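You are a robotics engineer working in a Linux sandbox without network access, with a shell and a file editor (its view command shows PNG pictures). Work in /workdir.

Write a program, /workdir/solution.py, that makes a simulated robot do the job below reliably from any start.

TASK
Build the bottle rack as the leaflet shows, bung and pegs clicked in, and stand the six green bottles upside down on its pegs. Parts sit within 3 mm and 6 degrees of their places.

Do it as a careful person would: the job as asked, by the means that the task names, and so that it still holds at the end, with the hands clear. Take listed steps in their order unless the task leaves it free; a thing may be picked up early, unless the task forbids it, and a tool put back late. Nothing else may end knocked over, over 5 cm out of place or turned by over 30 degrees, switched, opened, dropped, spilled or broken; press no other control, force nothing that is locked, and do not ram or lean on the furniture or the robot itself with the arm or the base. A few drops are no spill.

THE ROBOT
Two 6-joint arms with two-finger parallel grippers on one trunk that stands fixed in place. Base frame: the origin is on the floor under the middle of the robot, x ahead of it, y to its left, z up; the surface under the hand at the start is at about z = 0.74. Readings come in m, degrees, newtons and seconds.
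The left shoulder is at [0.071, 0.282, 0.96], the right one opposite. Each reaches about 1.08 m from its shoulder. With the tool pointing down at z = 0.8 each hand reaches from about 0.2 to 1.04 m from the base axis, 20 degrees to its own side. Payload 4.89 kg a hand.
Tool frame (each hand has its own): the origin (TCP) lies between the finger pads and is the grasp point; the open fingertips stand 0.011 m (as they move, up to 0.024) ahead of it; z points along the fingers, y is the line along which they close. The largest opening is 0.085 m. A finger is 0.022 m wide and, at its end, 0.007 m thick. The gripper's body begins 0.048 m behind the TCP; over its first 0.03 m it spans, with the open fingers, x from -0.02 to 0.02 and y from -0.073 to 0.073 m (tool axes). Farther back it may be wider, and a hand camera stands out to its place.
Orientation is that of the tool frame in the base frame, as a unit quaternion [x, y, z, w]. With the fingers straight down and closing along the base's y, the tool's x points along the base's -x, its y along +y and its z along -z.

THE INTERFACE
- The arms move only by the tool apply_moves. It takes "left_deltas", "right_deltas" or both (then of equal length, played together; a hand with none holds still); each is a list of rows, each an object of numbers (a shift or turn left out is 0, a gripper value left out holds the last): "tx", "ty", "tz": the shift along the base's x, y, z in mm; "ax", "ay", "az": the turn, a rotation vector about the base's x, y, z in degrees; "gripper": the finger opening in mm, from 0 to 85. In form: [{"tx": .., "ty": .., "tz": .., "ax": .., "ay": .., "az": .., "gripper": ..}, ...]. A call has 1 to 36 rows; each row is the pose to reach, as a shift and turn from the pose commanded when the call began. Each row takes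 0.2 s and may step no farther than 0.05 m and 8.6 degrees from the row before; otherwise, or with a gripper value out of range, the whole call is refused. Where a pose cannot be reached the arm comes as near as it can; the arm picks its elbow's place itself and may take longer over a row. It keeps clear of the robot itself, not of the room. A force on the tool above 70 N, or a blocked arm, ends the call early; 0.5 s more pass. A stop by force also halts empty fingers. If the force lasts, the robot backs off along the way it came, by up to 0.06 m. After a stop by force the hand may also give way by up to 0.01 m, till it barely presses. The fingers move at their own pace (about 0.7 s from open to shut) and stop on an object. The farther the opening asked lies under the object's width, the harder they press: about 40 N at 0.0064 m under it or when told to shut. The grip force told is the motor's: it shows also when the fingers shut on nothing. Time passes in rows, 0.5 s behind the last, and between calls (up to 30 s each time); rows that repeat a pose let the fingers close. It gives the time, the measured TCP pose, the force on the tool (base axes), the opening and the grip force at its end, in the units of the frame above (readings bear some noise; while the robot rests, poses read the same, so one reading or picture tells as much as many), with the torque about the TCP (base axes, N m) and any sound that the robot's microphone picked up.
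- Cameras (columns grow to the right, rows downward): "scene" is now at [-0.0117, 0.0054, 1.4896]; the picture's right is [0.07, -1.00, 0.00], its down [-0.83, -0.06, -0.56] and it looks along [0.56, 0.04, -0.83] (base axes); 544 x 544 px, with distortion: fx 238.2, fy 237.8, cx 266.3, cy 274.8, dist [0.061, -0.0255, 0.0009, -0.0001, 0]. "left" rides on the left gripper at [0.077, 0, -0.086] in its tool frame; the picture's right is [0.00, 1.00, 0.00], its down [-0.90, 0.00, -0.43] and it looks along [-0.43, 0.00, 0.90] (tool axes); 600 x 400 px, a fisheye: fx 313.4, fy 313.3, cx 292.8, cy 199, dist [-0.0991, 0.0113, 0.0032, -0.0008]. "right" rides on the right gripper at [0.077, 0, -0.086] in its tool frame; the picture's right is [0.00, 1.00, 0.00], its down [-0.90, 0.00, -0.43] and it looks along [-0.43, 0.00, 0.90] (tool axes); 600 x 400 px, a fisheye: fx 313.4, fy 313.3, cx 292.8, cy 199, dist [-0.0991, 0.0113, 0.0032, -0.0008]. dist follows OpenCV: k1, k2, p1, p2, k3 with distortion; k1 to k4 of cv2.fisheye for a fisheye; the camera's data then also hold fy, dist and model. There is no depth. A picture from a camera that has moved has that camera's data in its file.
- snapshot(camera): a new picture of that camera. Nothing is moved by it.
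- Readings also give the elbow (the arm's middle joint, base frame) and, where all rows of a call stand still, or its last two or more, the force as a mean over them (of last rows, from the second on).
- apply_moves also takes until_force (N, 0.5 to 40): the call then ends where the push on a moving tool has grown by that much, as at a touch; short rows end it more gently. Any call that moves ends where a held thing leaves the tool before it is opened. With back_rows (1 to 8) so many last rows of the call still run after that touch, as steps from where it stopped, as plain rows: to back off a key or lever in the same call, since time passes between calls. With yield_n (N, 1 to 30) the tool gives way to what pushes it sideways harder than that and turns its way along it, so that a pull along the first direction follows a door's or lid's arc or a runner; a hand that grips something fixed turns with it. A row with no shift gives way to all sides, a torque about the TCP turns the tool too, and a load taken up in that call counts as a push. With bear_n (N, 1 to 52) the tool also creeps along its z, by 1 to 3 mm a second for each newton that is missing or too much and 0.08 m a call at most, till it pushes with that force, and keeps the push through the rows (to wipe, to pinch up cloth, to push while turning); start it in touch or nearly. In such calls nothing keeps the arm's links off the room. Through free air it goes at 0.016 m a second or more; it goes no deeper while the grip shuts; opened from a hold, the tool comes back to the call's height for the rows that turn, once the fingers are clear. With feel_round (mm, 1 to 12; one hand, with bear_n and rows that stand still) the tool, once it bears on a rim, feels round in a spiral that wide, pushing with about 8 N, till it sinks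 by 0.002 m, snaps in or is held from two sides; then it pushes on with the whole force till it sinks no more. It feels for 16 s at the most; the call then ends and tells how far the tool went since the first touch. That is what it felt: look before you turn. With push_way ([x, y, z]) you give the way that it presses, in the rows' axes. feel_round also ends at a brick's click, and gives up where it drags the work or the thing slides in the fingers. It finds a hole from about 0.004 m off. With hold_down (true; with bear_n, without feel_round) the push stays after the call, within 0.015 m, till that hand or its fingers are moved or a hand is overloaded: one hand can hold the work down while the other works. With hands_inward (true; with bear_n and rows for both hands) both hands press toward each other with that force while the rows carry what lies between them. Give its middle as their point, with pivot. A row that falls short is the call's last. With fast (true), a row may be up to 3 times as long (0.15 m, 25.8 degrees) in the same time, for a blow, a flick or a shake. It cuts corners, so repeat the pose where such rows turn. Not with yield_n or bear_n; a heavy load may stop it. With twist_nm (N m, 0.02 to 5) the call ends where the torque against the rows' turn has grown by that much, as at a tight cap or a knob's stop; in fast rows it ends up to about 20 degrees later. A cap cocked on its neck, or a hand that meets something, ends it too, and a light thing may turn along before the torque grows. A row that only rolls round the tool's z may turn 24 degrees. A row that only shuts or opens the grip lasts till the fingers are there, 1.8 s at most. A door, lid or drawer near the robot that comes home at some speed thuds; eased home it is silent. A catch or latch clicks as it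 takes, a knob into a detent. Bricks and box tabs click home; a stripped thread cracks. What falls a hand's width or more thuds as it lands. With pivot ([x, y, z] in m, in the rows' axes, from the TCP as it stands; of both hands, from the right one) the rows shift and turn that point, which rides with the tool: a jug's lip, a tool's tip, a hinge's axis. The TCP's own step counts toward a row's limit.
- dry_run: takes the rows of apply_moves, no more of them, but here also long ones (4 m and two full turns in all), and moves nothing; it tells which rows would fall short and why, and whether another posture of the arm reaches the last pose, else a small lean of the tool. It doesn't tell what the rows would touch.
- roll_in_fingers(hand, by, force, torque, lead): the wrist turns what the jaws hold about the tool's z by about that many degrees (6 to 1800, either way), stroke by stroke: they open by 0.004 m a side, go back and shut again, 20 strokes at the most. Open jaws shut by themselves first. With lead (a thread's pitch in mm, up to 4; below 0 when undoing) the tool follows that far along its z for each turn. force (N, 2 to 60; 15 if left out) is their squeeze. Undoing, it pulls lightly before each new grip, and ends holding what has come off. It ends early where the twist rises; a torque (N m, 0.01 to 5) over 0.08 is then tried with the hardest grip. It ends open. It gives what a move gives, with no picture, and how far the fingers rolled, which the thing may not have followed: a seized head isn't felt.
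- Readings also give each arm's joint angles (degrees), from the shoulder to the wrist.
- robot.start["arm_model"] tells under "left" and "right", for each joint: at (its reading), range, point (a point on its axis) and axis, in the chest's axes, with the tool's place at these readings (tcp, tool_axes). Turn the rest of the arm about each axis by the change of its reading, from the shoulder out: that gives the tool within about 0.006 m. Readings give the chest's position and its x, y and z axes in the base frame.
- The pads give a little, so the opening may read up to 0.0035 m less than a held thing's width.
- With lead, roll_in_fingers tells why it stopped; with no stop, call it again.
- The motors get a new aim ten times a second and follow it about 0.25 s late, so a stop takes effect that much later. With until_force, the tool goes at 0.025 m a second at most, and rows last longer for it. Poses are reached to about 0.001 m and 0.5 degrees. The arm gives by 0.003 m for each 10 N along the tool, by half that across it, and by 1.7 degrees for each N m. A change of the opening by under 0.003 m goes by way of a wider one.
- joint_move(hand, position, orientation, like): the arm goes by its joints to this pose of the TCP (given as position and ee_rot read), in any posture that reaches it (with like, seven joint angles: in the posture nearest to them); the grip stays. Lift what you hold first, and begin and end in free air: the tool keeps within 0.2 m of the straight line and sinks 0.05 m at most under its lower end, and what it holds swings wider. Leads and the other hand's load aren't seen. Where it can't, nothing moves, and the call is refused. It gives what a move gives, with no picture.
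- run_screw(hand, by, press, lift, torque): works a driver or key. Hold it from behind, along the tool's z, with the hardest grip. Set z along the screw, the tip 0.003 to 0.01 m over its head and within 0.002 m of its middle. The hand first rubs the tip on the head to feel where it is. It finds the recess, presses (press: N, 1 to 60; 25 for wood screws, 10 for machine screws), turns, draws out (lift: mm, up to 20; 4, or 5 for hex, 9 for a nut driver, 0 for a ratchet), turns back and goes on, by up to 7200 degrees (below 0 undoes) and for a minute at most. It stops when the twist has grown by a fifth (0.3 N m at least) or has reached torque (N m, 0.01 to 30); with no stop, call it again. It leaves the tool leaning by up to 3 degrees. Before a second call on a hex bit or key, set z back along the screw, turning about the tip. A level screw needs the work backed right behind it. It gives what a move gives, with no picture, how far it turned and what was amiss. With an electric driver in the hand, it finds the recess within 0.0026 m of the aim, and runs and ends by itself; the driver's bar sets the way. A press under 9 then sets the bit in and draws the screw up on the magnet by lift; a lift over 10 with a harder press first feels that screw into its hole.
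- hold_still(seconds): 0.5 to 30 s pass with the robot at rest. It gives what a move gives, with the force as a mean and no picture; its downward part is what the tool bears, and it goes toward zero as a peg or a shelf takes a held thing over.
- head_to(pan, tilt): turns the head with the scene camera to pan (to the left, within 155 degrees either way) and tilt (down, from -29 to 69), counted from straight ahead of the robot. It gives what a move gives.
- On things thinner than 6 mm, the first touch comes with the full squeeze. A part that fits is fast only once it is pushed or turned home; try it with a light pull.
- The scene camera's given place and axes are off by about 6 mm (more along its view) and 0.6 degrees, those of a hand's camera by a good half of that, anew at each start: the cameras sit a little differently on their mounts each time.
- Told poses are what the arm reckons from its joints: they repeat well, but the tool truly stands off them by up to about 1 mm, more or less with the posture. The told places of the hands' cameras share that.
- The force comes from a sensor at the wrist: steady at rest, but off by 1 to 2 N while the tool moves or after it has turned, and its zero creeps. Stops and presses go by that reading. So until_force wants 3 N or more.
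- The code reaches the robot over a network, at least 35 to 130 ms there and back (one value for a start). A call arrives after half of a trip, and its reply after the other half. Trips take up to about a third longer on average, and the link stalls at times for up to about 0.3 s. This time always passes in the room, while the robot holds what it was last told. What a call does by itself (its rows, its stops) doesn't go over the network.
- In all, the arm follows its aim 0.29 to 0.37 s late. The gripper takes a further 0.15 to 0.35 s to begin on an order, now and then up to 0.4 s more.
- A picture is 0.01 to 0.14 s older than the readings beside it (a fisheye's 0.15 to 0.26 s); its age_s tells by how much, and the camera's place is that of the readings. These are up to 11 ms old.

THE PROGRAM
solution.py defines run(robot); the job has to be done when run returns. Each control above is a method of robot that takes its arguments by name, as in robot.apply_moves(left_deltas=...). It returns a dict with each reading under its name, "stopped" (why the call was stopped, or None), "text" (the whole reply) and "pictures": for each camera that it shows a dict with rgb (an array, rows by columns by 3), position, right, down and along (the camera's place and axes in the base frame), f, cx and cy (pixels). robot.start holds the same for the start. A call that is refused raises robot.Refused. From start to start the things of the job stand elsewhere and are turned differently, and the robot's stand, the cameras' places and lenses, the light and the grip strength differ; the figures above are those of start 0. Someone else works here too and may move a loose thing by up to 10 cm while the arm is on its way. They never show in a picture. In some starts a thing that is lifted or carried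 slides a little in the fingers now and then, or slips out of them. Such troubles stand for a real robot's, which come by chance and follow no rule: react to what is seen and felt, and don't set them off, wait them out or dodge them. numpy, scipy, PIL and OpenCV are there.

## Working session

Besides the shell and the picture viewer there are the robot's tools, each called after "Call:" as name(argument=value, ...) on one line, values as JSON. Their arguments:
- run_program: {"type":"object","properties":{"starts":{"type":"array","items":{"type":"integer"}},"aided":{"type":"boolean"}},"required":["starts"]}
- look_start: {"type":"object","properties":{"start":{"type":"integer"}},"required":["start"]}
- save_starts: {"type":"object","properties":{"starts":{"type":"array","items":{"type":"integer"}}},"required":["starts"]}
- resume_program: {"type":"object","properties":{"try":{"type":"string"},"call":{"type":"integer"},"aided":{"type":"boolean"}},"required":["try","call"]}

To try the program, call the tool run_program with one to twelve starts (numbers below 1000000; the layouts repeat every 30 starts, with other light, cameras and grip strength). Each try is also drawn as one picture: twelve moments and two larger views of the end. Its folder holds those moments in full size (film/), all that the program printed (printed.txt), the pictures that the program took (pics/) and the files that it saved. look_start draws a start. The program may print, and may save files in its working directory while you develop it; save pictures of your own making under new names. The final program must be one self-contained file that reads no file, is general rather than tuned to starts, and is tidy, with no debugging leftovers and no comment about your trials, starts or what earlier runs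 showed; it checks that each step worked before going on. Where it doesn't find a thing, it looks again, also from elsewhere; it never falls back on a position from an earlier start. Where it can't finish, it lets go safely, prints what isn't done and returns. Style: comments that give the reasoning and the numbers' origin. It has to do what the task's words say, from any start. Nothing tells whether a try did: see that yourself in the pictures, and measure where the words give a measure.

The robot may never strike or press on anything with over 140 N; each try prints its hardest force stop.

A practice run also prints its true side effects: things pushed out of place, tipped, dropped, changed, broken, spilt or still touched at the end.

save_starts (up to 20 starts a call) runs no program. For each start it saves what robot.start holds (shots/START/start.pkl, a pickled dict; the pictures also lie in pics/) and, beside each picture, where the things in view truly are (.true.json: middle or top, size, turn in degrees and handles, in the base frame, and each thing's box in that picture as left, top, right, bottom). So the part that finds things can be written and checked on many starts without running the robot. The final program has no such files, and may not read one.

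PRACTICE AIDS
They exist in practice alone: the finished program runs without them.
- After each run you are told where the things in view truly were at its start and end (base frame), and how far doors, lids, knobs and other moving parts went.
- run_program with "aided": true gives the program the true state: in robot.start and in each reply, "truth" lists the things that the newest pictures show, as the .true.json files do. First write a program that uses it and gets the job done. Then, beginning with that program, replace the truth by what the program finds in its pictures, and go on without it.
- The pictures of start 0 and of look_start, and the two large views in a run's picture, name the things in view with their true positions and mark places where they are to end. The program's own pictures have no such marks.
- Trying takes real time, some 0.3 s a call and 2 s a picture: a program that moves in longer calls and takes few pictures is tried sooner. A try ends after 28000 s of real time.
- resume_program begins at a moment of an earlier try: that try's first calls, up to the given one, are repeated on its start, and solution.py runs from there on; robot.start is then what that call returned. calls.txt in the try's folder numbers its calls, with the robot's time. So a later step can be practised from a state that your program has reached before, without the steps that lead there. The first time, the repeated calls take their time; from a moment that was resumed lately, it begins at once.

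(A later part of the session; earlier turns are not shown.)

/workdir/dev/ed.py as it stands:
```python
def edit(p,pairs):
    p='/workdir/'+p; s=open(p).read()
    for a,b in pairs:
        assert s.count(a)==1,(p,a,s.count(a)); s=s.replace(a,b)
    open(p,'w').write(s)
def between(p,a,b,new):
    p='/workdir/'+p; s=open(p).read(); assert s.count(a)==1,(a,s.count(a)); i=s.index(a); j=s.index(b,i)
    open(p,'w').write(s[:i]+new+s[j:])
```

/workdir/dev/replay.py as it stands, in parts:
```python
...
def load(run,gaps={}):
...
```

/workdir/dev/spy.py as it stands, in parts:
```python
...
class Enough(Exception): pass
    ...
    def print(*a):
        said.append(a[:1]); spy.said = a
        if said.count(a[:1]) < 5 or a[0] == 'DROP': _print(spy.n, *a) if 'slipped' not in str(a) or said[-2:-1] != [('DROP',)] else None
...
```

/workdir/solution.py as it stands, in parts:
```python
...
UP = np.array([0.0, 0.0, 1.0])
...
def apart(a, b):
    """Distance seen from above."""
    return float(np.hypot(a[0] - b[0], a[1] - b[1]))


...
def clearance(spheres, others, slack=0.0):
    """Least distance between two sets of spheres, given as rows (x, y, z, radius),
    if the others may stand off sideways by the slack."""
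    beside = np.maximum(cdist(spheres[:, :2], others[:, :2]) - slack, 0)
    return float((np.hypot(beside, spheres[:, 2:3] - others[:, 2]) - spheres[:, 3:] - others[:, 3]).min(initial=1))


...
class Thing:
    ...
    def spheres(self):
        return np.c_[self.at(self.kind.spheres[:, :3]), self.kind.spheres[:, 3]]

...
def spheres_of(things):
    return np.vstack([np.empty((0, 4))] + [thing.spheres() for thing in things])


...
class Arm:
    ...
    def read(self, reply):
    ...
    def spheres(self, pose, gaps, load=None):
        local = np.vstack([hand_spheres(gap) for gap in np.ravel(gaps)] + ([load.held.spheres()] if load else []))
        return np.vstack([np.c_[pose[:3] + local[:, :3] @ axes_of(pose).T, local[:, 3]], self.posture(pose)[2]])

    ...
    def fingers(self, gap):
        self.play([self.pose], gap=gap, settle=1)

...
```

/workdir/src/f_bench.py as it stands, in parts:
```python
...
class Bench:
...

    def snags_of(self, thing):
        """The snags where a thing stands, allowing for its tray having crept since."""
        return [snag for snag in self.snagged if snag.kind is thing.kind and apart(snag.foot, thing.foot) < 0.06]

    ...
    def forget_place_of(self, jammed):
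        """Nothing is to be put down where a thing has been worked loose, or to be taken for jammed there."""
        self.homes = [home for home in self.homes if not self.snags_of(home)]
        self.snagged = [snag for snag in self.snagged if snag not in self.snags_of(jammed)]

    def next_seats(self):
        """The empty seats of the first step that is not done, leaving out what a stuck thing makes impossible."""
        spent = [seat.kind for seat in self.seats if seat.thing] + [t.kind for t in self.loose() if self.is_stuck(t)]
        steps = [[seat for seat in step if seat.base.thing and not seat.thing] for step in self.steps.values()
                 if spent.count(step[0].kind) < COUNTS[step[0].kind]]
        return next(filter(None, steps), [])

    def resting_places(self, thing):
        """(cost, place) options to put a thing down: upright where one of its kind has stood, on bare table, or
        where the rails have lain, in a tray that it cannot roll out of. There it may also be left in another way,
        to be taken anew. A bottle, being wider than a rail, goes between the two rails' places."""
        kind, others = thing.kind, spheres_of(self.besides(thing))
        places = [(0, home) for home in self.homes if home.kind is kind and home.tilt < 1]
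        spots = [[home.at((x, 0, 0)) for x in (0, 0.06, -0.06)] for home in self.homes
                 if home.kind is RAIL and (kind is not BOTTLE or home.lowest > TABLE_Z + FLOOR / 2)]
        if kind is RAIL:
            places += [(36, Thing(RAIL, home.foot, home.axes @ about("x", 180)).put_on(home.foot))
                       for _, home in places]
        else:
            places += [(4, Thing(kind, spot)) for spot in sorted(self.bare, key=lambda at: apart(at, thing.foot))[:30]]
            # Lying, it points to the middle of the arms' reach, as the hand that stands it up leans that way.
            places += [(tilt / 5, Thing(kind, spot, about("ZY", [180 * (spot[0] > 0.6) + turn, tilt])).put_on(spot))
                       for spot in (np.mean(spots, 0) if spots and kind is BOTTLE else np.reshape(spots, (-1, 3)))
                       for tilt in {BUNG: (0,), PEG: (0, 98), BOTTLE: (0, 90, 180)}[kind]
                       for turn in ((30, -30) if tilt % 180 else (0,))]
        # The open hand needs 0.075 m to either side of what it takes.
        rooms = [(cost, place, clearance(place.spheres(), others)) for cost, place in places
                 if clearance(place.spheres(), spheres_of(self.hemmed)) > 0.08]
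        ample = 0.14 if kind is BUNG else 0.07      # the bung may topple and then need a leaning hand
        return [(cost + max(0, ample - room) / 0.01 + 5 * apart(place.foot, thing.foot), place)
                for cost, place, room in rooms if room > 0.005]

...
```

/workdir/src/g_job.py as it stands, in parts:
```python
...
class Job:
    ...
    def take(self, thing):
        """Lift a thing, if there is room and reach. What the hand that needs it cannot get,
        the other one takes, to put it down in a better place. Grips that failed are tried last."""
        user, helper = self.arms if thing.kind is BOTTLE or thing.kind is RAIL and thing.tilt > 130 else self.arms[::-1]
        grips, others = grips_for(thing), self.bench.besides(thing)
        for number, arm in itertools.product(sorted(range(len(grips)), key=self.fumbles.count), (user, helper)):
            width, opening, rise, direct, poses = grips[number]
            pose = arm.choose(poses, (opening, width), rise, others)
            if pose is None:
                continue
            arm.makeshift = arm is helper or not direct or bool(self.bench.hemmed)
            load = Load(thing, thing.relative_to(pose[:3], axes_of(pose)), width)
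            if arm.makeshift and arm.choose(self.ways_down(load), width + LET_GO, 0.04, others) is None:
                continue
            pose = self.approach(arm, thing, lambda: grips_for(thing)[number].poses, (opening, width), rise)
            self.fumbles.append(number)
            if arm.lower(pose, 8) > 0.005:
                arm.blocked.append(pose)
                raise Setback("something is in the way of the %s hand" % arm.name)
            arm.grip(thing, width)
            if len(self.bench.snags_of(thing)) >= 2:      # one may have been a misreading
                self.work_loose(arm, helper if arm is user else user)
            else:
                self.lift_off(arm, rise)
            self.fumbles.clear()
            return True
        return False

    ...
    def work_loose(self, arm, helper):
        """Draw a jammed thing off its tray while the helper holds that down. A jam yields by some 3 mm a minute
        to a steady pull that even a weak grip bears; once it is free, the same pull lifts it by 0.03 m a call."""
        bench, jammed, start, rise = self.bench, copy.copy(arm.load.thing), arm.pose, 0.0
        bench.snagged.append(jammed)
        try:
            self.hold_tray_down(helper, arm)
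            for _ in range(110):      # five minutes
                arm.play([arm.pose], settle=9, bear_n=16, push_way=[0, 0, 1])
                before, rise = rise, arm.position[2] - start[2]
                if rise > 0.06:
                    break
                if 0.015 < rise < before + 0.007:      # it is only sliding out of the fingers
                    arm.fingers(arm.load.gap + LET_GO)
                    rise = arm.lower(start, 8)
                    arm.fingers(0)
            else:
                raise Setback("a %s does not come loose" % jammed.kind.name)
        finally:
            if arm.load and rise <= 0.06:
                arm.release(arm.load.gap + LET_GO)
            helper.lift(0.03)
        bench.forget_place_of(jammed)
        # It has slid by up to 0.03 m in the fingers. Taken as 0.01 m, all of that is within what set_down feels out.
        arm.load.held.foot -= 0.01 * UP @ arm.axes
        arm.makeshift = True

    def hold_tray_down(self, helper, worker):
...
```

Call:
run_program(starts=[4,64,94,124,154,184], aided=true)

```text
start 4: the program ran to its end; ended at 290 s after 114 calls; force stops 0; side effects: none; picture: runs/058_start4/film.png
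truly, at the start (base frame, m): drip pan middle [0.57, 0.158, 0.749], turned -86.0 degrees; peg rail middle [0.535, -0.098, 0.755], turned 0.0 degrees; peg rail middle [0.681, -0.363, 0.751], turned 0.0 degrees; stubby beer bottle middle [0.426, 0.52, 0.819], turned -92.0 degrees; stubby beer bottle middle [0.413, 0.431, 0.819], turned -102.0 degrees; stubby beer bottle middle [0.524, 0.438, 0.819], turned -151.0 degrees; stubby beer bottle middle [0.401, 0.236, 0.815], turned 142.0 degrees; stubby beer bottle middle [0.671, 0.566, 0.819], turned 104.0 degrees; stubby beer bottle middle [0.634, 0.416, 0.819], turned -65.0 degrees; drain bung middle [0.396, -0.202, 0.756], turned -176.0 degrees; bottle peg middle [0.37, -0.254, 0.785], turned -135.0 degrees; bottle peg middle [0.377, -0.388, 0.78], turned 2.0 degrees; bottle peg middle [0.369, 0.093, 0.78], turned 51.0 degrees; bottle peg middle [0.451, -0.175, 0.784], turned 87.0 degrees; bottle peg middle [0.751, -0.163, 0.78], turned -162.0 degrees; bottle peg middle [0.881, -0.205, 0.78], turned 14.0 degrees
truly, at the end (base frame, m): drip pan middle [0.57, 0.158, 0.749], turned -86.0 degrees; peg rail middle [0.548, -0.091, 0.755], turned 3.0 degrees; peg rail middle [0.681, -0.363, 0.751], turned 0.0 degrees; stubby beer bottle middle [0.426, 0.52, 0.819], turned -92.0 degrees; stubby beer bottle middle [0.413, 0.431, 0.819], turned -102.0 degrees; stubby beer bottle middle [0.524, 0.438, 0.819], turned -151.0 degrees; stubby beer bottle middle [0.401, 0.236, 0.815], turned 142.0 degrees; stubby beer bottle middle [0.671, 0.566, 0.819], turned 104.0 degrees; stubby beer bottle middle [0.634, 0.416, 0.819], turned -65.0 degrees; drain bung middle [0.391, -0.21, 0.756], turned -166.0 degrees; bottle peg middle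 [0.372, 0.0, 0.78], turned -72.0 degrees; bottle peg middle [0.377, -0.388, 0.78], turned 2.0 degrees; bottle peg middle [0.369, 0.093, 0.78], turned 51.0 degrees; bottle peg middle [0.46, -0.173, 0.784], turned 92.0 degrees; bottle peg middle [0.751, -0.163, 0.78], turned -162.0 degrees; bottle peg middle [0.881, -0.205, 0.78], turned 14.0 degrees
 a peg is stuck to what it stands on
 a peg is stuck to what it stands on
held [0.4575, -0.2756, 0.7695] grip 33.7
-0 0 0 0 1 1 1 1 1 1 2 2 2 2 3 3 3 3 3 4 4 4 4 6 9 12 14 17 7 11 13 16 5 9 12 16 6 10 13 23 60 97 slid [11]

start 64: the program ran to its end; ended at 278 s after 110 calls; force stops 0; side effects: none; picture: runs/058_start64/film.png
truly, at the start (base frame, m): drip pan middle [0.57, 0.158, 0.749], turned -86.0 degrees; peg rail middle [0.535, -0.098, 0.755], turned 0.0 degrees; peg rail middle [0.681, -0.363, 0.751], turned 0.0 degrees; stubby beer bottle middle [0.426, 0.52, 0.819], turned -92.0 degrees; stubby beer bottle middle [0.413, 0.431, 0.819], turned -102.0 degrees; stubby beer bottle middle [0.524, 0.438, 0.819], turned -151.0 degrees; stubby beer bottle middle [0.401, 0.236, 0.815], turned 142.0 degrees; stubby beer bottle middle [0.671, 0.566, 0.819], turned 104.0 degrees; stubby beer bottle middle [0.634, 0.416, 0.819], turned -65.0 degrees; drain bung middle [0.396, -0.202, 0.756], turned -176.0 degrees; bottle peg middle [0.37, -0.254, 0.785], turned -135.0 degrees; bottle peg middle [0.377, -0.388, 0.78], turned 2.0 degrees; bottle peg middle [0.369, 0.093, 0.78], turned 51.0 degrees; bottle peg middle [0.451, -0.175, 0.784], turned 87.0 degrees; bottle peg middle [0.751, -0.163, 0.78], turned -162.0 degrees; bottle peg middle [0.881, -0.205, 0.78], turned 14.0 degrees
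truly, at the end (base frame, m): drip pan middle [0.57, 0.158, 0.749], turned -86.0 degrees; peg rail middle [0.537, -0.09, 0.755], turned 3.0 degrees; peg rail middle [0.681, -0.363, 0.751], turned 0.0 degrees; stubby beer bottle middle [0.426, 0.52, 0.819], turned -92.0 degrees; stubby beer bottle middle [0.413, 0.431, 0.819], turned -102.0 degrees; stubby beer bottle middle [0.524, 0.438, 0.819], turned -151.0 degrees; stubby beer bottle middle [0.401, 0.236, 0.815], turned 142.0 degrees; stubby beer bottle middle [0.671, 0.566, 0.819], turned 104.0 degrees; stubby beer bottle middle [0.634, 0.416, 0.819], turned -65.0 degrees; drain bung middle [0.393, -0.205, 0.756], turned -170.0 degrees; bottle peg middle [0.373, 0.001, 0.78], turned -71.0 degrees; bottle peg middle [0.377, -0.388, 0.78], turned 2.0 degrees; bottle peg middle [0.369, 0.093, 0.78], turned 51.0 degrees; bottle peg middle [0.456, -0.171, 0.784], turned 89.0 degrees; bottle peg middle [0.751, -0.163, 0.78], turned -162.0 degrees; bottle peg middle [0.881, -0.205, 0.78], turned 14.0 degrees
 a peg is stuck to what it stands on
 a peg is stuck to what it stands on
held [0.4565, -0.2717, 0.7698] grip 39.4
6 6 6 7 7 7 7 8 8 8 8 8 8 8 8 9 9 9 10 10 10 13 16 18 22 9 9 9 10 10 10 10 10 10 11 11 11 11 11 12 12 12 20 67 slid [7]

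start 94: the program ran to its end; ended at 545 s after 205 calls; force stops 1, the hardest at 70 N; side effects: none; picture: runs/058_start94/film.png
truly, at the start (base frame, m): drip pan middle [0.57, 0.158, 0.749], turned -86.0 degrees; peg rail middle [0.535, -0.098, 0.755], turned 0.0 degrees; peg rail middle [0.681, -0.363, 0.751], turned 0.0 degrees; stubby beer bottle middle [0.426, 0.52, 0.819], turned -92.0 degrees; stubby beer bottle middle [0.413, 0.431, 0.819], turned -102.0 degrees; stubby beer bottle middle [0.524, 0.438, 0.819], turned -151.0 degrees; stubby beer bottle middle [0.401, 0.236, 0.815], turned 142.0 degrees; stubby beer bottle middle [0.671, 0.566, 0.819], turned 104.0 degrees; stubby beer bottle middle [0.634, 0.416, 0.819], turned -65.0 degrees; drain bung middle [0.396, -0.202, 0.756], turned -176.0 degrees; bottle peg middle [0.37, -0.254, 0.785], turned -135.0 degrees; bottle peg middle [0.377, -0.388, 0.78], turned 2.0 degrees; bottle peg middle [0.369, 0.093, 0.78], turned 51.0 degrees; bottle peg middle [0.451, -0.175, 0.784], turned 87.0 degrees; bottle peg middle [0.751, -0.163, 0.78], turned -162.0 degrees; bottle peg middle [0.881, -0.205, 0.78], turned 14.0 degrees
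truly, at the end (base frame, m): drip pan middle [0.57, 0.158, 0.749], turned -86.0 degrees; peg rail middle [0.542, -0.097, 0.755], turned -1.0 degrees; peg rail middle [0.681, -0.363, 0.751], turned 0.0 degrees; stubby beer bottle middle [0.426, 0.52, 0.819], turned -92.0 degrees; stubby beer bottle middle [0.413, 0.431, 0.819], turned -102.0 degrees; stubby beer bottle middle [0.524, 0.438, 0.819], turned -151.0 degrees; stubby beer bottle middle [0.401, 0.236, 0.815], turned 142.0 degrees; stubby beer bottle middle [0.671, 0.566, 0.819], turned 104.0 degrees; stubby beer bottle middle [0.634, 0.416, 0.819], turned -65.0 degrees; drain bung middle [0.37, -0.216, 0.753], turned 20.0 degrees; bottle peg middle [0.361, -0.005, 0.78], turned -103.0 degrees; bottle peg middle [0.377, -0.388, 0.78], turned 2.0 degrees; bottle peg middle [0.369, 0.093, 0.78], turned 51.0 degrees; bottle peg middle [0.456, -0.174, 0.784], turned 89.0 degrees; bottle peg middle [0.751, -0.163, 0.78], turned -162.0 degrees; bottle peg middle [0.881, -0.205, 0.78], turned 14.0 degrees
 a peg is stuck to what it stands on
 a peg is stuck to what it stands on
held [0.458, -0.2741, 0.7699] grip 30.4
0 0 1 1 1 1 2 2 2 2 2 3 3 3 3 4 6 9 11 11 12 16 3 6 6 6 12 14 18 3 3 4 5 8 12 17 10 13 18 7 11 15 4 4 5 5 6 10 16 stopped in row 10 (left hand): the force on the tool passed its limit at 70 N (the readings are from after the stop); the commanded pose is now the measured one
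 a peg is not where it was seen
held [0.5109, -0.2765, 0.7702] grip 29.9
1 1 1 2 2 3 3 3 3 4 4 4 4 4 5 5 5 5 6 6 6 7 11 25 38 the right hand's load slipped out
held [0.4058, -0.1663, 0.7701] grip 29.7
0 35 slid [-14]

start 124: the program ran to its end; ended at 392 s after 151 calls; force stops 0; side effects: drier peg1 is still touched; picture: runs/058_start124/film.png
truly, at the start (base frame, m): drip pan middle [0.57, 0.158, 0.749], turned -86.0 degrees; peg rail middle [0.535, -0.098, 0.755], turned 0.0 degrees; peg rail middle [0.681, -0.363, 0.751], turned 0.0 degrees; stubby beer bottle middle [0.426, 0.52, 0.819], turned -92.0 degrees; stubby beer bottle middle [0.413, 0.431, 0.819], turned -102.0 degrees; stubby beer bottle middle [0.524, 0.438, 0.819], turned -151.0 degrees; stubby beer bottle middle [0.401, 0.236, 0.815], turned 142.0 degrees; stubby beer bottle middle [0.671, 0.566, 0.819], turned 104.0 degrees; stubby beer bottle middle [0.634, 0.416, 0.819], turned -65.0 degrees; drain bung middle [0.396, -0.202, 0.756], turned -176.0 degrees; bottle peg middle [0.37, -0.254, 0.785], turned -135.0 degrees; bottle peg middle [0.377, -0.388, 0.78], turned 2.0 degrees; bottle peg middle [0.369, 0.093, 0.78], turned 51.0 degrees; bottle peg middle [0.451, -0.175, 0.784], turned 87.0 degrees; bottle peg middle [0.751, -0.163, 0.78], turned -162.0 degrees; bottle peg middle [0.881, -0.205, 0.78], turned 14.0 degrees
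truly, at the end (base frame, m): drip pan middle [0.57, 0.158, 0.749], turned -86.0 degrees; peg rail middle [0.55, -0.09, 0.755], turned 2.0 degrees; peg rail middle [0.681, -0.363, 0.751], turned 0.0 degrees; stubby beer bottle middle [0.426, 0.52, 0.819], turned -92.0 degrees; stubby beer bottle middle [0.413, 0.431, 0.819], turned -102.0 degrees; stubby beer bottle middle [0.524, 0.438, 0.819], turned -151.0 degrees; stubby beer bottle middle [0.401, 0.236, 0.815], turned 142.0 degrees; stubby beer bottle middle [0.671, 0.566, 0.819], turned 104.0 degrees; stubby beer bottle middle [0.634, 0.416, 0.819], turned -65.0 degrees; drain bung middle [0.389, -0.207, 0.756], turned -168.0 degrees; bottle peg middle [0.574, -0.401, 1.1], turned -100.0 degrees; bottle peg middle [0.377, -0.388, 0.78], turned 2.0 degrees; bottle peg middle [0.369, 0.093, 0.78], turned 51.0 degrees; bottle peg middle [0.46, -0.17, 0.784], turned 90.0 degrees; bottle peg middle [0.751, -0.163, 0.78], turned -162.0 degrees; bottle peg middle [0.881, -0.205, 0.78], turned 14.0 degrees
 a peg is stuck to what it stands on
 a peg is stuck to what it stands on
held [0.4577, -0.2729, 0.7695] grip 34.2
-0 -0 0 0 1 1 1 1 2 2 2 2 2 2 3 3 3 4 4 4 5 6 8 11 14 17 5 8 10 12 13 16 7 11 14 17 54 108 slid [-6]
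-0 -0 0 0 1 1 1 1 2 2 2 2 2 2 3 3 3 4 4 4 5 6 8 11 14 17 5 8 10 12 13 16 7 11 14 17 54 108 a peg has not landed where it was to be put down
 a peg has not landed where it was to be put down
 a peg has not landed where it was to be put down
 a peg has not landed where it was to be put down
 a peg has not landed where it was to be put down

start 154: the program ran to its end; ended at 444 s after 167 calls; force stops 0; side effects: drier peg1 is still touched; picture: runs/058_start154/film.png
truly, at the start (base frame, m): drip pan middle [0.57, 0.158, 0.749], turned -86.0 degrees; peg rail middle [0.535, -0.098, 0.755], turned 0.0 degrees; peg rail middle [0.681, -0.363, 0.751], turned 0.0 degrees; stubby beer bottle middle [0.426, 0.52, 0.819], turned -92.0 degrees; stubby beer bottle middle [0.413, 0.431, 0.819], turned -102.0 degrees; stubby beer bottle middle [0.524, 0.439, 0.819], turned -151.0 degrees; stubby beer bottle middle [0.401, 0.236, 0.815], turned 142.0 degrees; stubby beer bottle middle [0.671, 0.566, 0.819], turned 104.0 degrees; stubby beer bottle middle [0.634, 0.416, 0.819], turned -65.0 degrees; drain bung middle [0.396, -0.202, 0.756], turned -176.0 degrees; bottle peg middle [0.37, -0.254, 0.785], turned -135.0 degrees; bottle peg middle [0.377, -0.388, 0.78], turned 2.0 degrees; bottle peg middle [0.369, 0.093, 0.78], turned 51.0 degrees; bottle peg middle [0.451, -0.175, 0.784], turned 87.0 degrees; bottle peg middle [0.751, -0.163, 0.78], turned -162.0 degrees; bottle peg middle [0.881, -0.204, 0.78], turned 14.0 degrees
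truly, at the end (base frame, m): drip pan middle [0.57, 0.158, 0.749], turned -86.0 degrees; peg rail middle [0.537, -0.089, 0.755], turned 4.0 degrees; peg rail middle [0.681, -0.363, 0.751], turned 0.0 degrees; stubby beer bottle middle [0.426, 0.52, 0.819], turned -92.0 degrees; stubby beer bottle middle [0.413, 0.431, 0.819], turned -102.0 degrees; stubby beer bottle middle [0.524, 0.439, 0.819], turned -151.0 degrees; stubby beer bottle middle [0.401, 0.236, 0.815], turned 142.0 degrees; stubby beer bottle middle [0.671, 0.566, 0.819], turned 104.0 degrees; stubby beer bottle middle [0.634, 0.416, 0.819], turned -65.0 degrees; drain bung middle [0.388, -0.208, 0.756], turned -171.0 degrees; bottle peg middle [0.576, -0.4, 1.097], turned -102.0 degrees; bottle peg middle [0.377, -0.388, 0.78], turned 2.0 degrees; bottle peg middle [0.369, 0.093, 0.78], turned 51.0 degrees; bottle peg middle [0.452, -0.17, 0.784], turned 93.0 degrees; bottle peg middle [0.751, -0.163, 0.78], turned -162.0 degrees; bottle peg middle [0.881, -0.204, 0.78], turned 14.0 degrees
 a peg is stuck to what it stands on
 a peg is stuck to what it stands on
held [0.46, -0.2725, 0.7696] grip 24.6
1 1 1 1 2 2 2 2 2 3 3 3 3 3 4 4 4 4 4 6 9 12 17 8 9 10 14 16 4 4 5 6 11 11 11 12 12 12 12 12 12 13 13 13 13 13 17 57 113 slid [-6]
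1 1 1 1 2 2 2 2 2 3 3 3 3 3 4 4 4 4 4 6 9 12 17 8 9 10 14 16 4 4 5 6 11 11 11 12 12 12 12 12 12 13 13 13 13 13 17 57 113 a peg has not landed where it was to be put down
 a peg has not landed where it was to be put down
 a peg has not landed where it was to be put down
 a peg has not landed where it was to be put down
 a peg has not landed where it was to be put down

start 184: the program ran to its end; ended at 252 s after 99 calls; force stops 0; side effects: none; picture: runs/058_start184/film.png
truly, at the start (base frame, m): drip pan middle [0.57, 0.158, 0.749], turned -86.0 degrees; peg rail middle [0.535, -0.098, 0.755], turned 0.0 degrees; peg rail middle [0.681, -0.363, 0.751], turned 0.0 degrees; stubby beer bottle middle [0.426, 0.52, 0.819], turned -92.0 degrees; stubby beer bottle middle [0.413, 0.431, 0.819], turned -102.0 degrees; stubby beer bottle middle [0.524, 0.438, 0.819], turned -151.0 degrees; stubby beer bottle middle [0.401, 0.236, 0.815], turned 142.0 degrees; stubby beer bottle middle [0.671, 0.566, 0.819], turned 104.0 degrees; stubby beer bottle middle [0.634, 0.416, 0.819], turned -65.0 degrees; drain bung middle [0.396, -0.202, 0.756], turned -176.0 degrees; bottle peg middle [0.37, -0.254, 0.785], turned -135.0 degrees; bottle peg middle [0.377, -0.388, 0.78], turned 2.0 degrees; bottle peg middle [0.369, 0.093, 0.78], turned 51.0 degrees; bottle peg middle [0.451, -0.175, 0.784], turned 87.0 degrees; bottle peg middle [0.751, -0.163, 0.78], turned -162.0 degrees; bottle peg middle [0.881, -0.205, 0.78], turned 14.0 degrees
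truly, at the end (base frame, m): drip pan middle [0.57, 0.158, 0.749], turned -86.0 degrees; peg rail middle [0.543, -0.094, 0.755], turned 1.0 degrees; peg rail middle [0.681, -0.363, 0.751], turned 0.0 degrees; stubby beer bottle middle [0.426, 0.52, 0.819], turned -92.0 degrees; stubby beer bottle middle [0.413, 0.431, 0.819], turned -102.0 degrees; stubby beer bottle middle [0.524, 0.438, 0.819], turned -151.0 degrees; stubby beer bottle middle [0.401, 0.236, 0.815], turned 142.0 degrees; stubby beer bottle middle [0.671, 0.566, 0.819], turned 104.0 degrees; stubby beer bottle middle [0.634, 0.416, 0.819], turned -65.0 degrees; drain bung middle [0.394, -0.205, 0.756], turned -172.0 degrees; bottle peg middle [0.369, 0.0, 0.78], turned -71.0 degrees; bottle peg middle [0.377, -0.388, 0.78], turned 2.0 degrees; bottle peg middle [0.369, 0.093, 0.78], turned 51.0 degrees; bottle peg middle [0.457, -0.173, 0.784], turned 89.0 degrees; bottle peg middle [0.751, -0.163, 0.78], turned -162.0 degrees; bottle peg middle [0.881, -0.205, 0.78], turned 14.0 degrees
 a peg is stuck to what it stands on
 a peg is stuck to what it stands on
held [0.4594, -0.2743, 0.7693] grip 38.7
1 1 1 1 1 2 2 2 2 2 3 3 3 3 3 4 4 4 4 4 4 5 6 8 12 13 16 4 6 8 12 47 101 slid [8]
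```

```bash
cd /workdir && cat > /tmp/l2.py <<'E'
import pickle,sys,numpy as np
f=open('/workdir/runs/%s/log.pkl'%sys.argv[1],'rb'); E=[]
while 1:
    try: E.append(pickle.load(f))
    except EOFError: break
def show(e):
    r=e['reply']
    if e['call']=='snapshot':
        print(e['n'],'snap',[(t['name'][-4:],t['centre'],t['tilt']) for t in r.get('truth',[]) if t['centre'][0]<0.44 and -0.36<t['centre'][1]<-0.05]); return
    print(e['n'],e['stack'][-2],np.round(np.array(r['right_position'])*1e3).astype(int),'g%.1f'%(r['right_finger_gap']*1e3),r['right_wrist_force'],'L',np.round(np.array(r['left_position'])*1e3).astype(int),r['left_wrist_force'],r.get('heard') or '')
for i,e in enumerate(E):
    s=e['reply'].get('stopped') or ''
    if 'limit' in s or 'left the tool' in s:
        for x in E[i-3:i+3]+[x for x in E[i:] if x['call']=='snapshot'][0:4:3]: show(x)
        print()
E
python /tmp/l2.py 058_start94
```

```text
113 work_loose [ 371 -257  805] g14.9 [-4.8, -0.2, -16.3] L [ 461 -276  770] [-0.3, 2.2, 33.5] 
114 work_loose [ 371 -258  806] g14.9 [-6.8, -3.1, -14.7] L [ 461 -276  770] [0.1, 1.3, 32.8] 
115 work_loose [ 372 -257  810] g14.9 [-0.7, -6.5, -21.4] L [ 461 -276  770] [-2.5, 4.8, 34.3] 
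116 work_loose [ 373 -256  816] g14.9 [-1.5, -0.7, -4.3] L [ 461 -275  770] [1.0, 0.8, 4.4] 
117 fingers [ 372 -256  815] g27.1 [0.0, -0.4, 0.5] L [ 462 -275  770] [-0.6, -0.1, 0.6] 
118 move [ 372 -256  815] g27.1 [0.0, -0.2, 0.2] L [ 462 -274  800] [-0.1, 0.5, -0.2] 
125 snap [('bung', [0.4, -0.221, 0.753], 108), (' peg', [0.381, -0.268, 0.787], 5)]
131 snap [('bung', [0.4, -0.221, 0.753], 108), (' peg', [0.381, -0.268, 0.787], 5)]

170 work_loose [ 386 -269  807] g14.9 [4.9, 3.9, -16.3] L [ 512 -279  770] [-3.5, -1.6, 31.3] 
171 work_loose [ 386 -270  811] g14.9 [5.1, -0.4, -1.3] L [ 512 -279  770] [-3.9, -0.7, 30.9] 
172 work_loose [ 385 -269  825] g14.9 [1.6, -1.5, -3.2] L [ 512 -279  770] [-3.5, -1.2, 30.8] 
173 work_loose [ 385 -269  838] g0.0 [-0.3, 0.9, 0.2] L [ 512 -278  770] [-2.9, 0.7, 30.7] 
174 move [ 385 -270  838] g0.0 [-0.2, 0.7, -0.2] L [ 511 -277  784] [0.0, -0.1, -0.5] Traceback (most recent call last):
  File "/tmp/l2.py", line 14, in <module>
    for x in E[i-3:i+3]+[x for x in E[i:] if x['call']=='snapshot'][0:4:3]: show(x)
                                                                            ~~~~^^^
  File "/tmp/l2.py", line 10, in show
    print(e['n'],e['stack'][-2],np.round(np.array(r['right_position'])*1e3).astype(int),'g%.1f'%(r['right_finger_gap']*1e3),r['right_wrist_force'],'L',np.round(np.array(r['left_position'])*1e3).astype(int),r['left_wrist_force'],r.get('heard') or '')
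                 ~~~~~~~~~~^^^^
IndexError: list index out of range
```

```bash
cd /workdir && python - <<'E'
exec(open('dev/ed.py').read())
edit('src/g_job.py',[('''        bench.forget_place_of(jammed)
        # It has slid by up to 0.03 m in the fingers. Taken as 0.01 m, all of that is within what set_down feels out.
        arm.load.held.foot -= 0.01 * UP @ arm.axes
        arm.makeshift = True
''','''        arm.makeshift = True
'''),
('''        bench, jammed, start, rise = self.bench, copy.copy(arm.load.thing), arm.pose, 0.0
        bench.snagged.append(jammed)
''','''        thing, start, rise = arm.load.thing, arm.pose, 0.0
        self.bench.snagged.append(copy.copy(thing))
'''),
('does not come loose" % jammed.kind.name','does not come loose" % thing.kind.name')])
between('src/f_bench.py','    def snags_of(self, thing):','    def next_seats(self):','''    def snags_at(self, thing):
        """How often its like has snagged where and as a thing stands, allowing for the tray having crept since."""
        return sum(snag.kind is thing.kind and apart(snag.foot, thing.foot) < 0.06 and abs(snag.tilt - thing.tilt) < 20
                   for snag in self.snagged)

    def is_stuck(self, thing):
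        """Whether a thing has snagged twice, and three tries to work it loose have failed."""
        return self.snags_at(thing) >= 5

''')
edit('src/f_bench.py',[('''                 if clearance(place.spheres(), spheres_of(self.hemmed)) > 0.08]''','''                 if clearance(place.spheres(), spheres_of(self.hemmed)) > 0.08 and self.snags_at(place) < 2]''')])
edit('src/g_job.py',[('len(self.bench.snags_of(thing)) >= 2','self.bench.snags_at(thing) >= 2')])
E
sh dev/build.sh; awk 'length>120' solution.py; python -m pyflakes solution.py 2>&1 | head; diff /tmp/solution_v10.py solution.py; OMP_NUM_THREADS=1 python dev/smoke.py 3 | head -5
```

```text
built
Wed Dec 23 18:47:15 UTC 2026
python3.13: No module named pyflakes
556a557,563
> def tray_floor(views, thing, things):
>     """Points on the tray that a thing stands on, if any, that are over 0.03 m from the rim."""
>     points = grid(square(thing.foot, 0.2), 0.01, FLOOR)
>     areas = ndimage.label(ndimage.distance_transform_edt(vote(views, "blue", points, things) < 0.4, 0.01) > 0.03)[0]
>     return points[np.isin(areas, areas[(areas > 0) & (np.linalg.norm(points - thing.foot, axis=2) < 0.05)])]
> 
> 
1002a1010
>         self.overview = []          # the pictures of the latest survey
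1030a1039,1043
>     def snags_at(self, thing):
>         """How often its like has snagged where and as a thing stands, allowing for the tray having crept since."""
>         return sum(snag.kind is thing.kind and apart(snag.foot, thing.foot) < 0.06 and abs(snag.tilt - thing.tilt) < 20
>                    for snag in self.snagged)
> 
1032c1045,1046
<         return sum(overlaps(thing, [other]) for other in self.snagged) > 1
---
>         """Whether a thing has snagged twice, and three tries to work it loose have failed."""
>         return self.snags_at(thing) >= 5
1061c1075
<                  if clearance(place.spheres(), spheres_of(self.hemmed)) > 0.08]
---
>                  if clearance(place.spheres(), spheres_of(self.hemmed)) > 0.08 and self.snags_at(place) < 2]
1101c1115
<         self.bare = bare_table(views, self.things)
---
>         self.overview, self.bare = views, bare_table(views, self.things)
1486c1500,1503
<             self.lift_off(arm, rise)
---
>             if self.bench.snags_at(thing) >= 2:      # one may have been a misreading
>                 self.work_loose(arm, helper if arm is user else user)
>             else:
>                 self.lift_off(arm, rise)
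1501a1519,1561
> 
>     def work_loose(self, arm, helper):
>         """Draw a jammed thing off its tray while the helper holds that down. A jam yields by some 3 mm a minute
>         to a steady pull that even a weak grip bears; once it is free, the same pull lifts it by 0.03 m a call."""
>         thing, start, rise = arm.load.thing, arm.pose, 0.0
>         self.bench.snagged.append(copy.copy(thing))
>         try:
>             self.hold_tray_down(helper, arm)
>             for _ in range(110):      # five minutes
>                 arm.play([arm.pose], settle=9, bear_n=16, push_way=[0, 0, 1])
>                 before, rise = rise, arm.position[2] - start[2]
>                 if rise > 0.06:
>                     break
>                 if 0.015 < rise < before + 0.007:      # it is only sliding out of the fingers
>                     arm.fingers(arm.load.gap + LET_GO)
>                     rise = arm.lower(start, 8)
>                     arm.fingers(0)
>             else:
>                 raise Setback("a %s does not come loose" % thing.kind.name)
>         finally:
>             if arm.load and rise <= 0.06:
>                 arm.release(arm.load.gap + LET_GO)
>             helper.lift(0.03)
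>         arm.makeshift = True
> 
>     def hold_tray_down(self, helper, worker):
>         """Press on the tray with shut fingers, as near to the worker's load as leaves both hands room to go up and
>         down. The helper leans to its own side, and presses twice as hard as the worker pulls, on a shorter lever."""
>         bench, thing = self.bench, worker.load.thing
>         body = worker.spheres(worker.pose, worker.gap)
>         column = np.vstack([body + (0, 0, rise, 0) for rise in np.arange(-0.4, 0.15, 0.03)])
>         aims = [pose_at(spot, turn - 90 * helper.side, 35) for spot in tray_floor(bench.overview, thing, bench.things)
>                 for turn in (0, 25, -25) if apart(spot, thing.foot) < 0.13]
>         poses = [shifted(aim, UP * 0.006 - axes_of(aim)[:, 2] * fingertip(0)) for aim in aims]      # on a corner
>         pose = helper.choose([(50 * apart(pose, thing.foot), pose) for pose in poses
>                               if clearance(helper.spheres(pose, 0), column) > 0.015], 0, 0.03, bench.things)
>         if pose is None:
>             raise Setback("there is no room to hold down what a %s is stuck to" % thing.kind.name)
>         helper.travel(shifted(pose, UP * 0.03), bench.things, 0)
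>         if not 0.003 < helper.lower(shifted(pose, -UP * 0.01), 5) < 0.017:
>             helper.blocked.append(pose)
>             raise Setback("the %s hand does not feel the tray's floor" % helper.name)
>         helper.play([helper.pose], settle=8, bear_n=32, push_way=[0, 0, -1], hold_down=True)
3 0 OK  bad 1 time 611 calls 310 pics 60 cpu 15 minroom 0.0176 rail 29
      280 BAD posture left [ 0.45  0.35  0.9  -0.   30.   -0.  ] 0.638 False
```

```bash
cd /workdir && grep -c "dev only" solution.py; cp solution.py /tmp/solution_v11.py; rm -rf /tmp/src_v11; cp -r src /tmp/src_v11
```

```text
0
```

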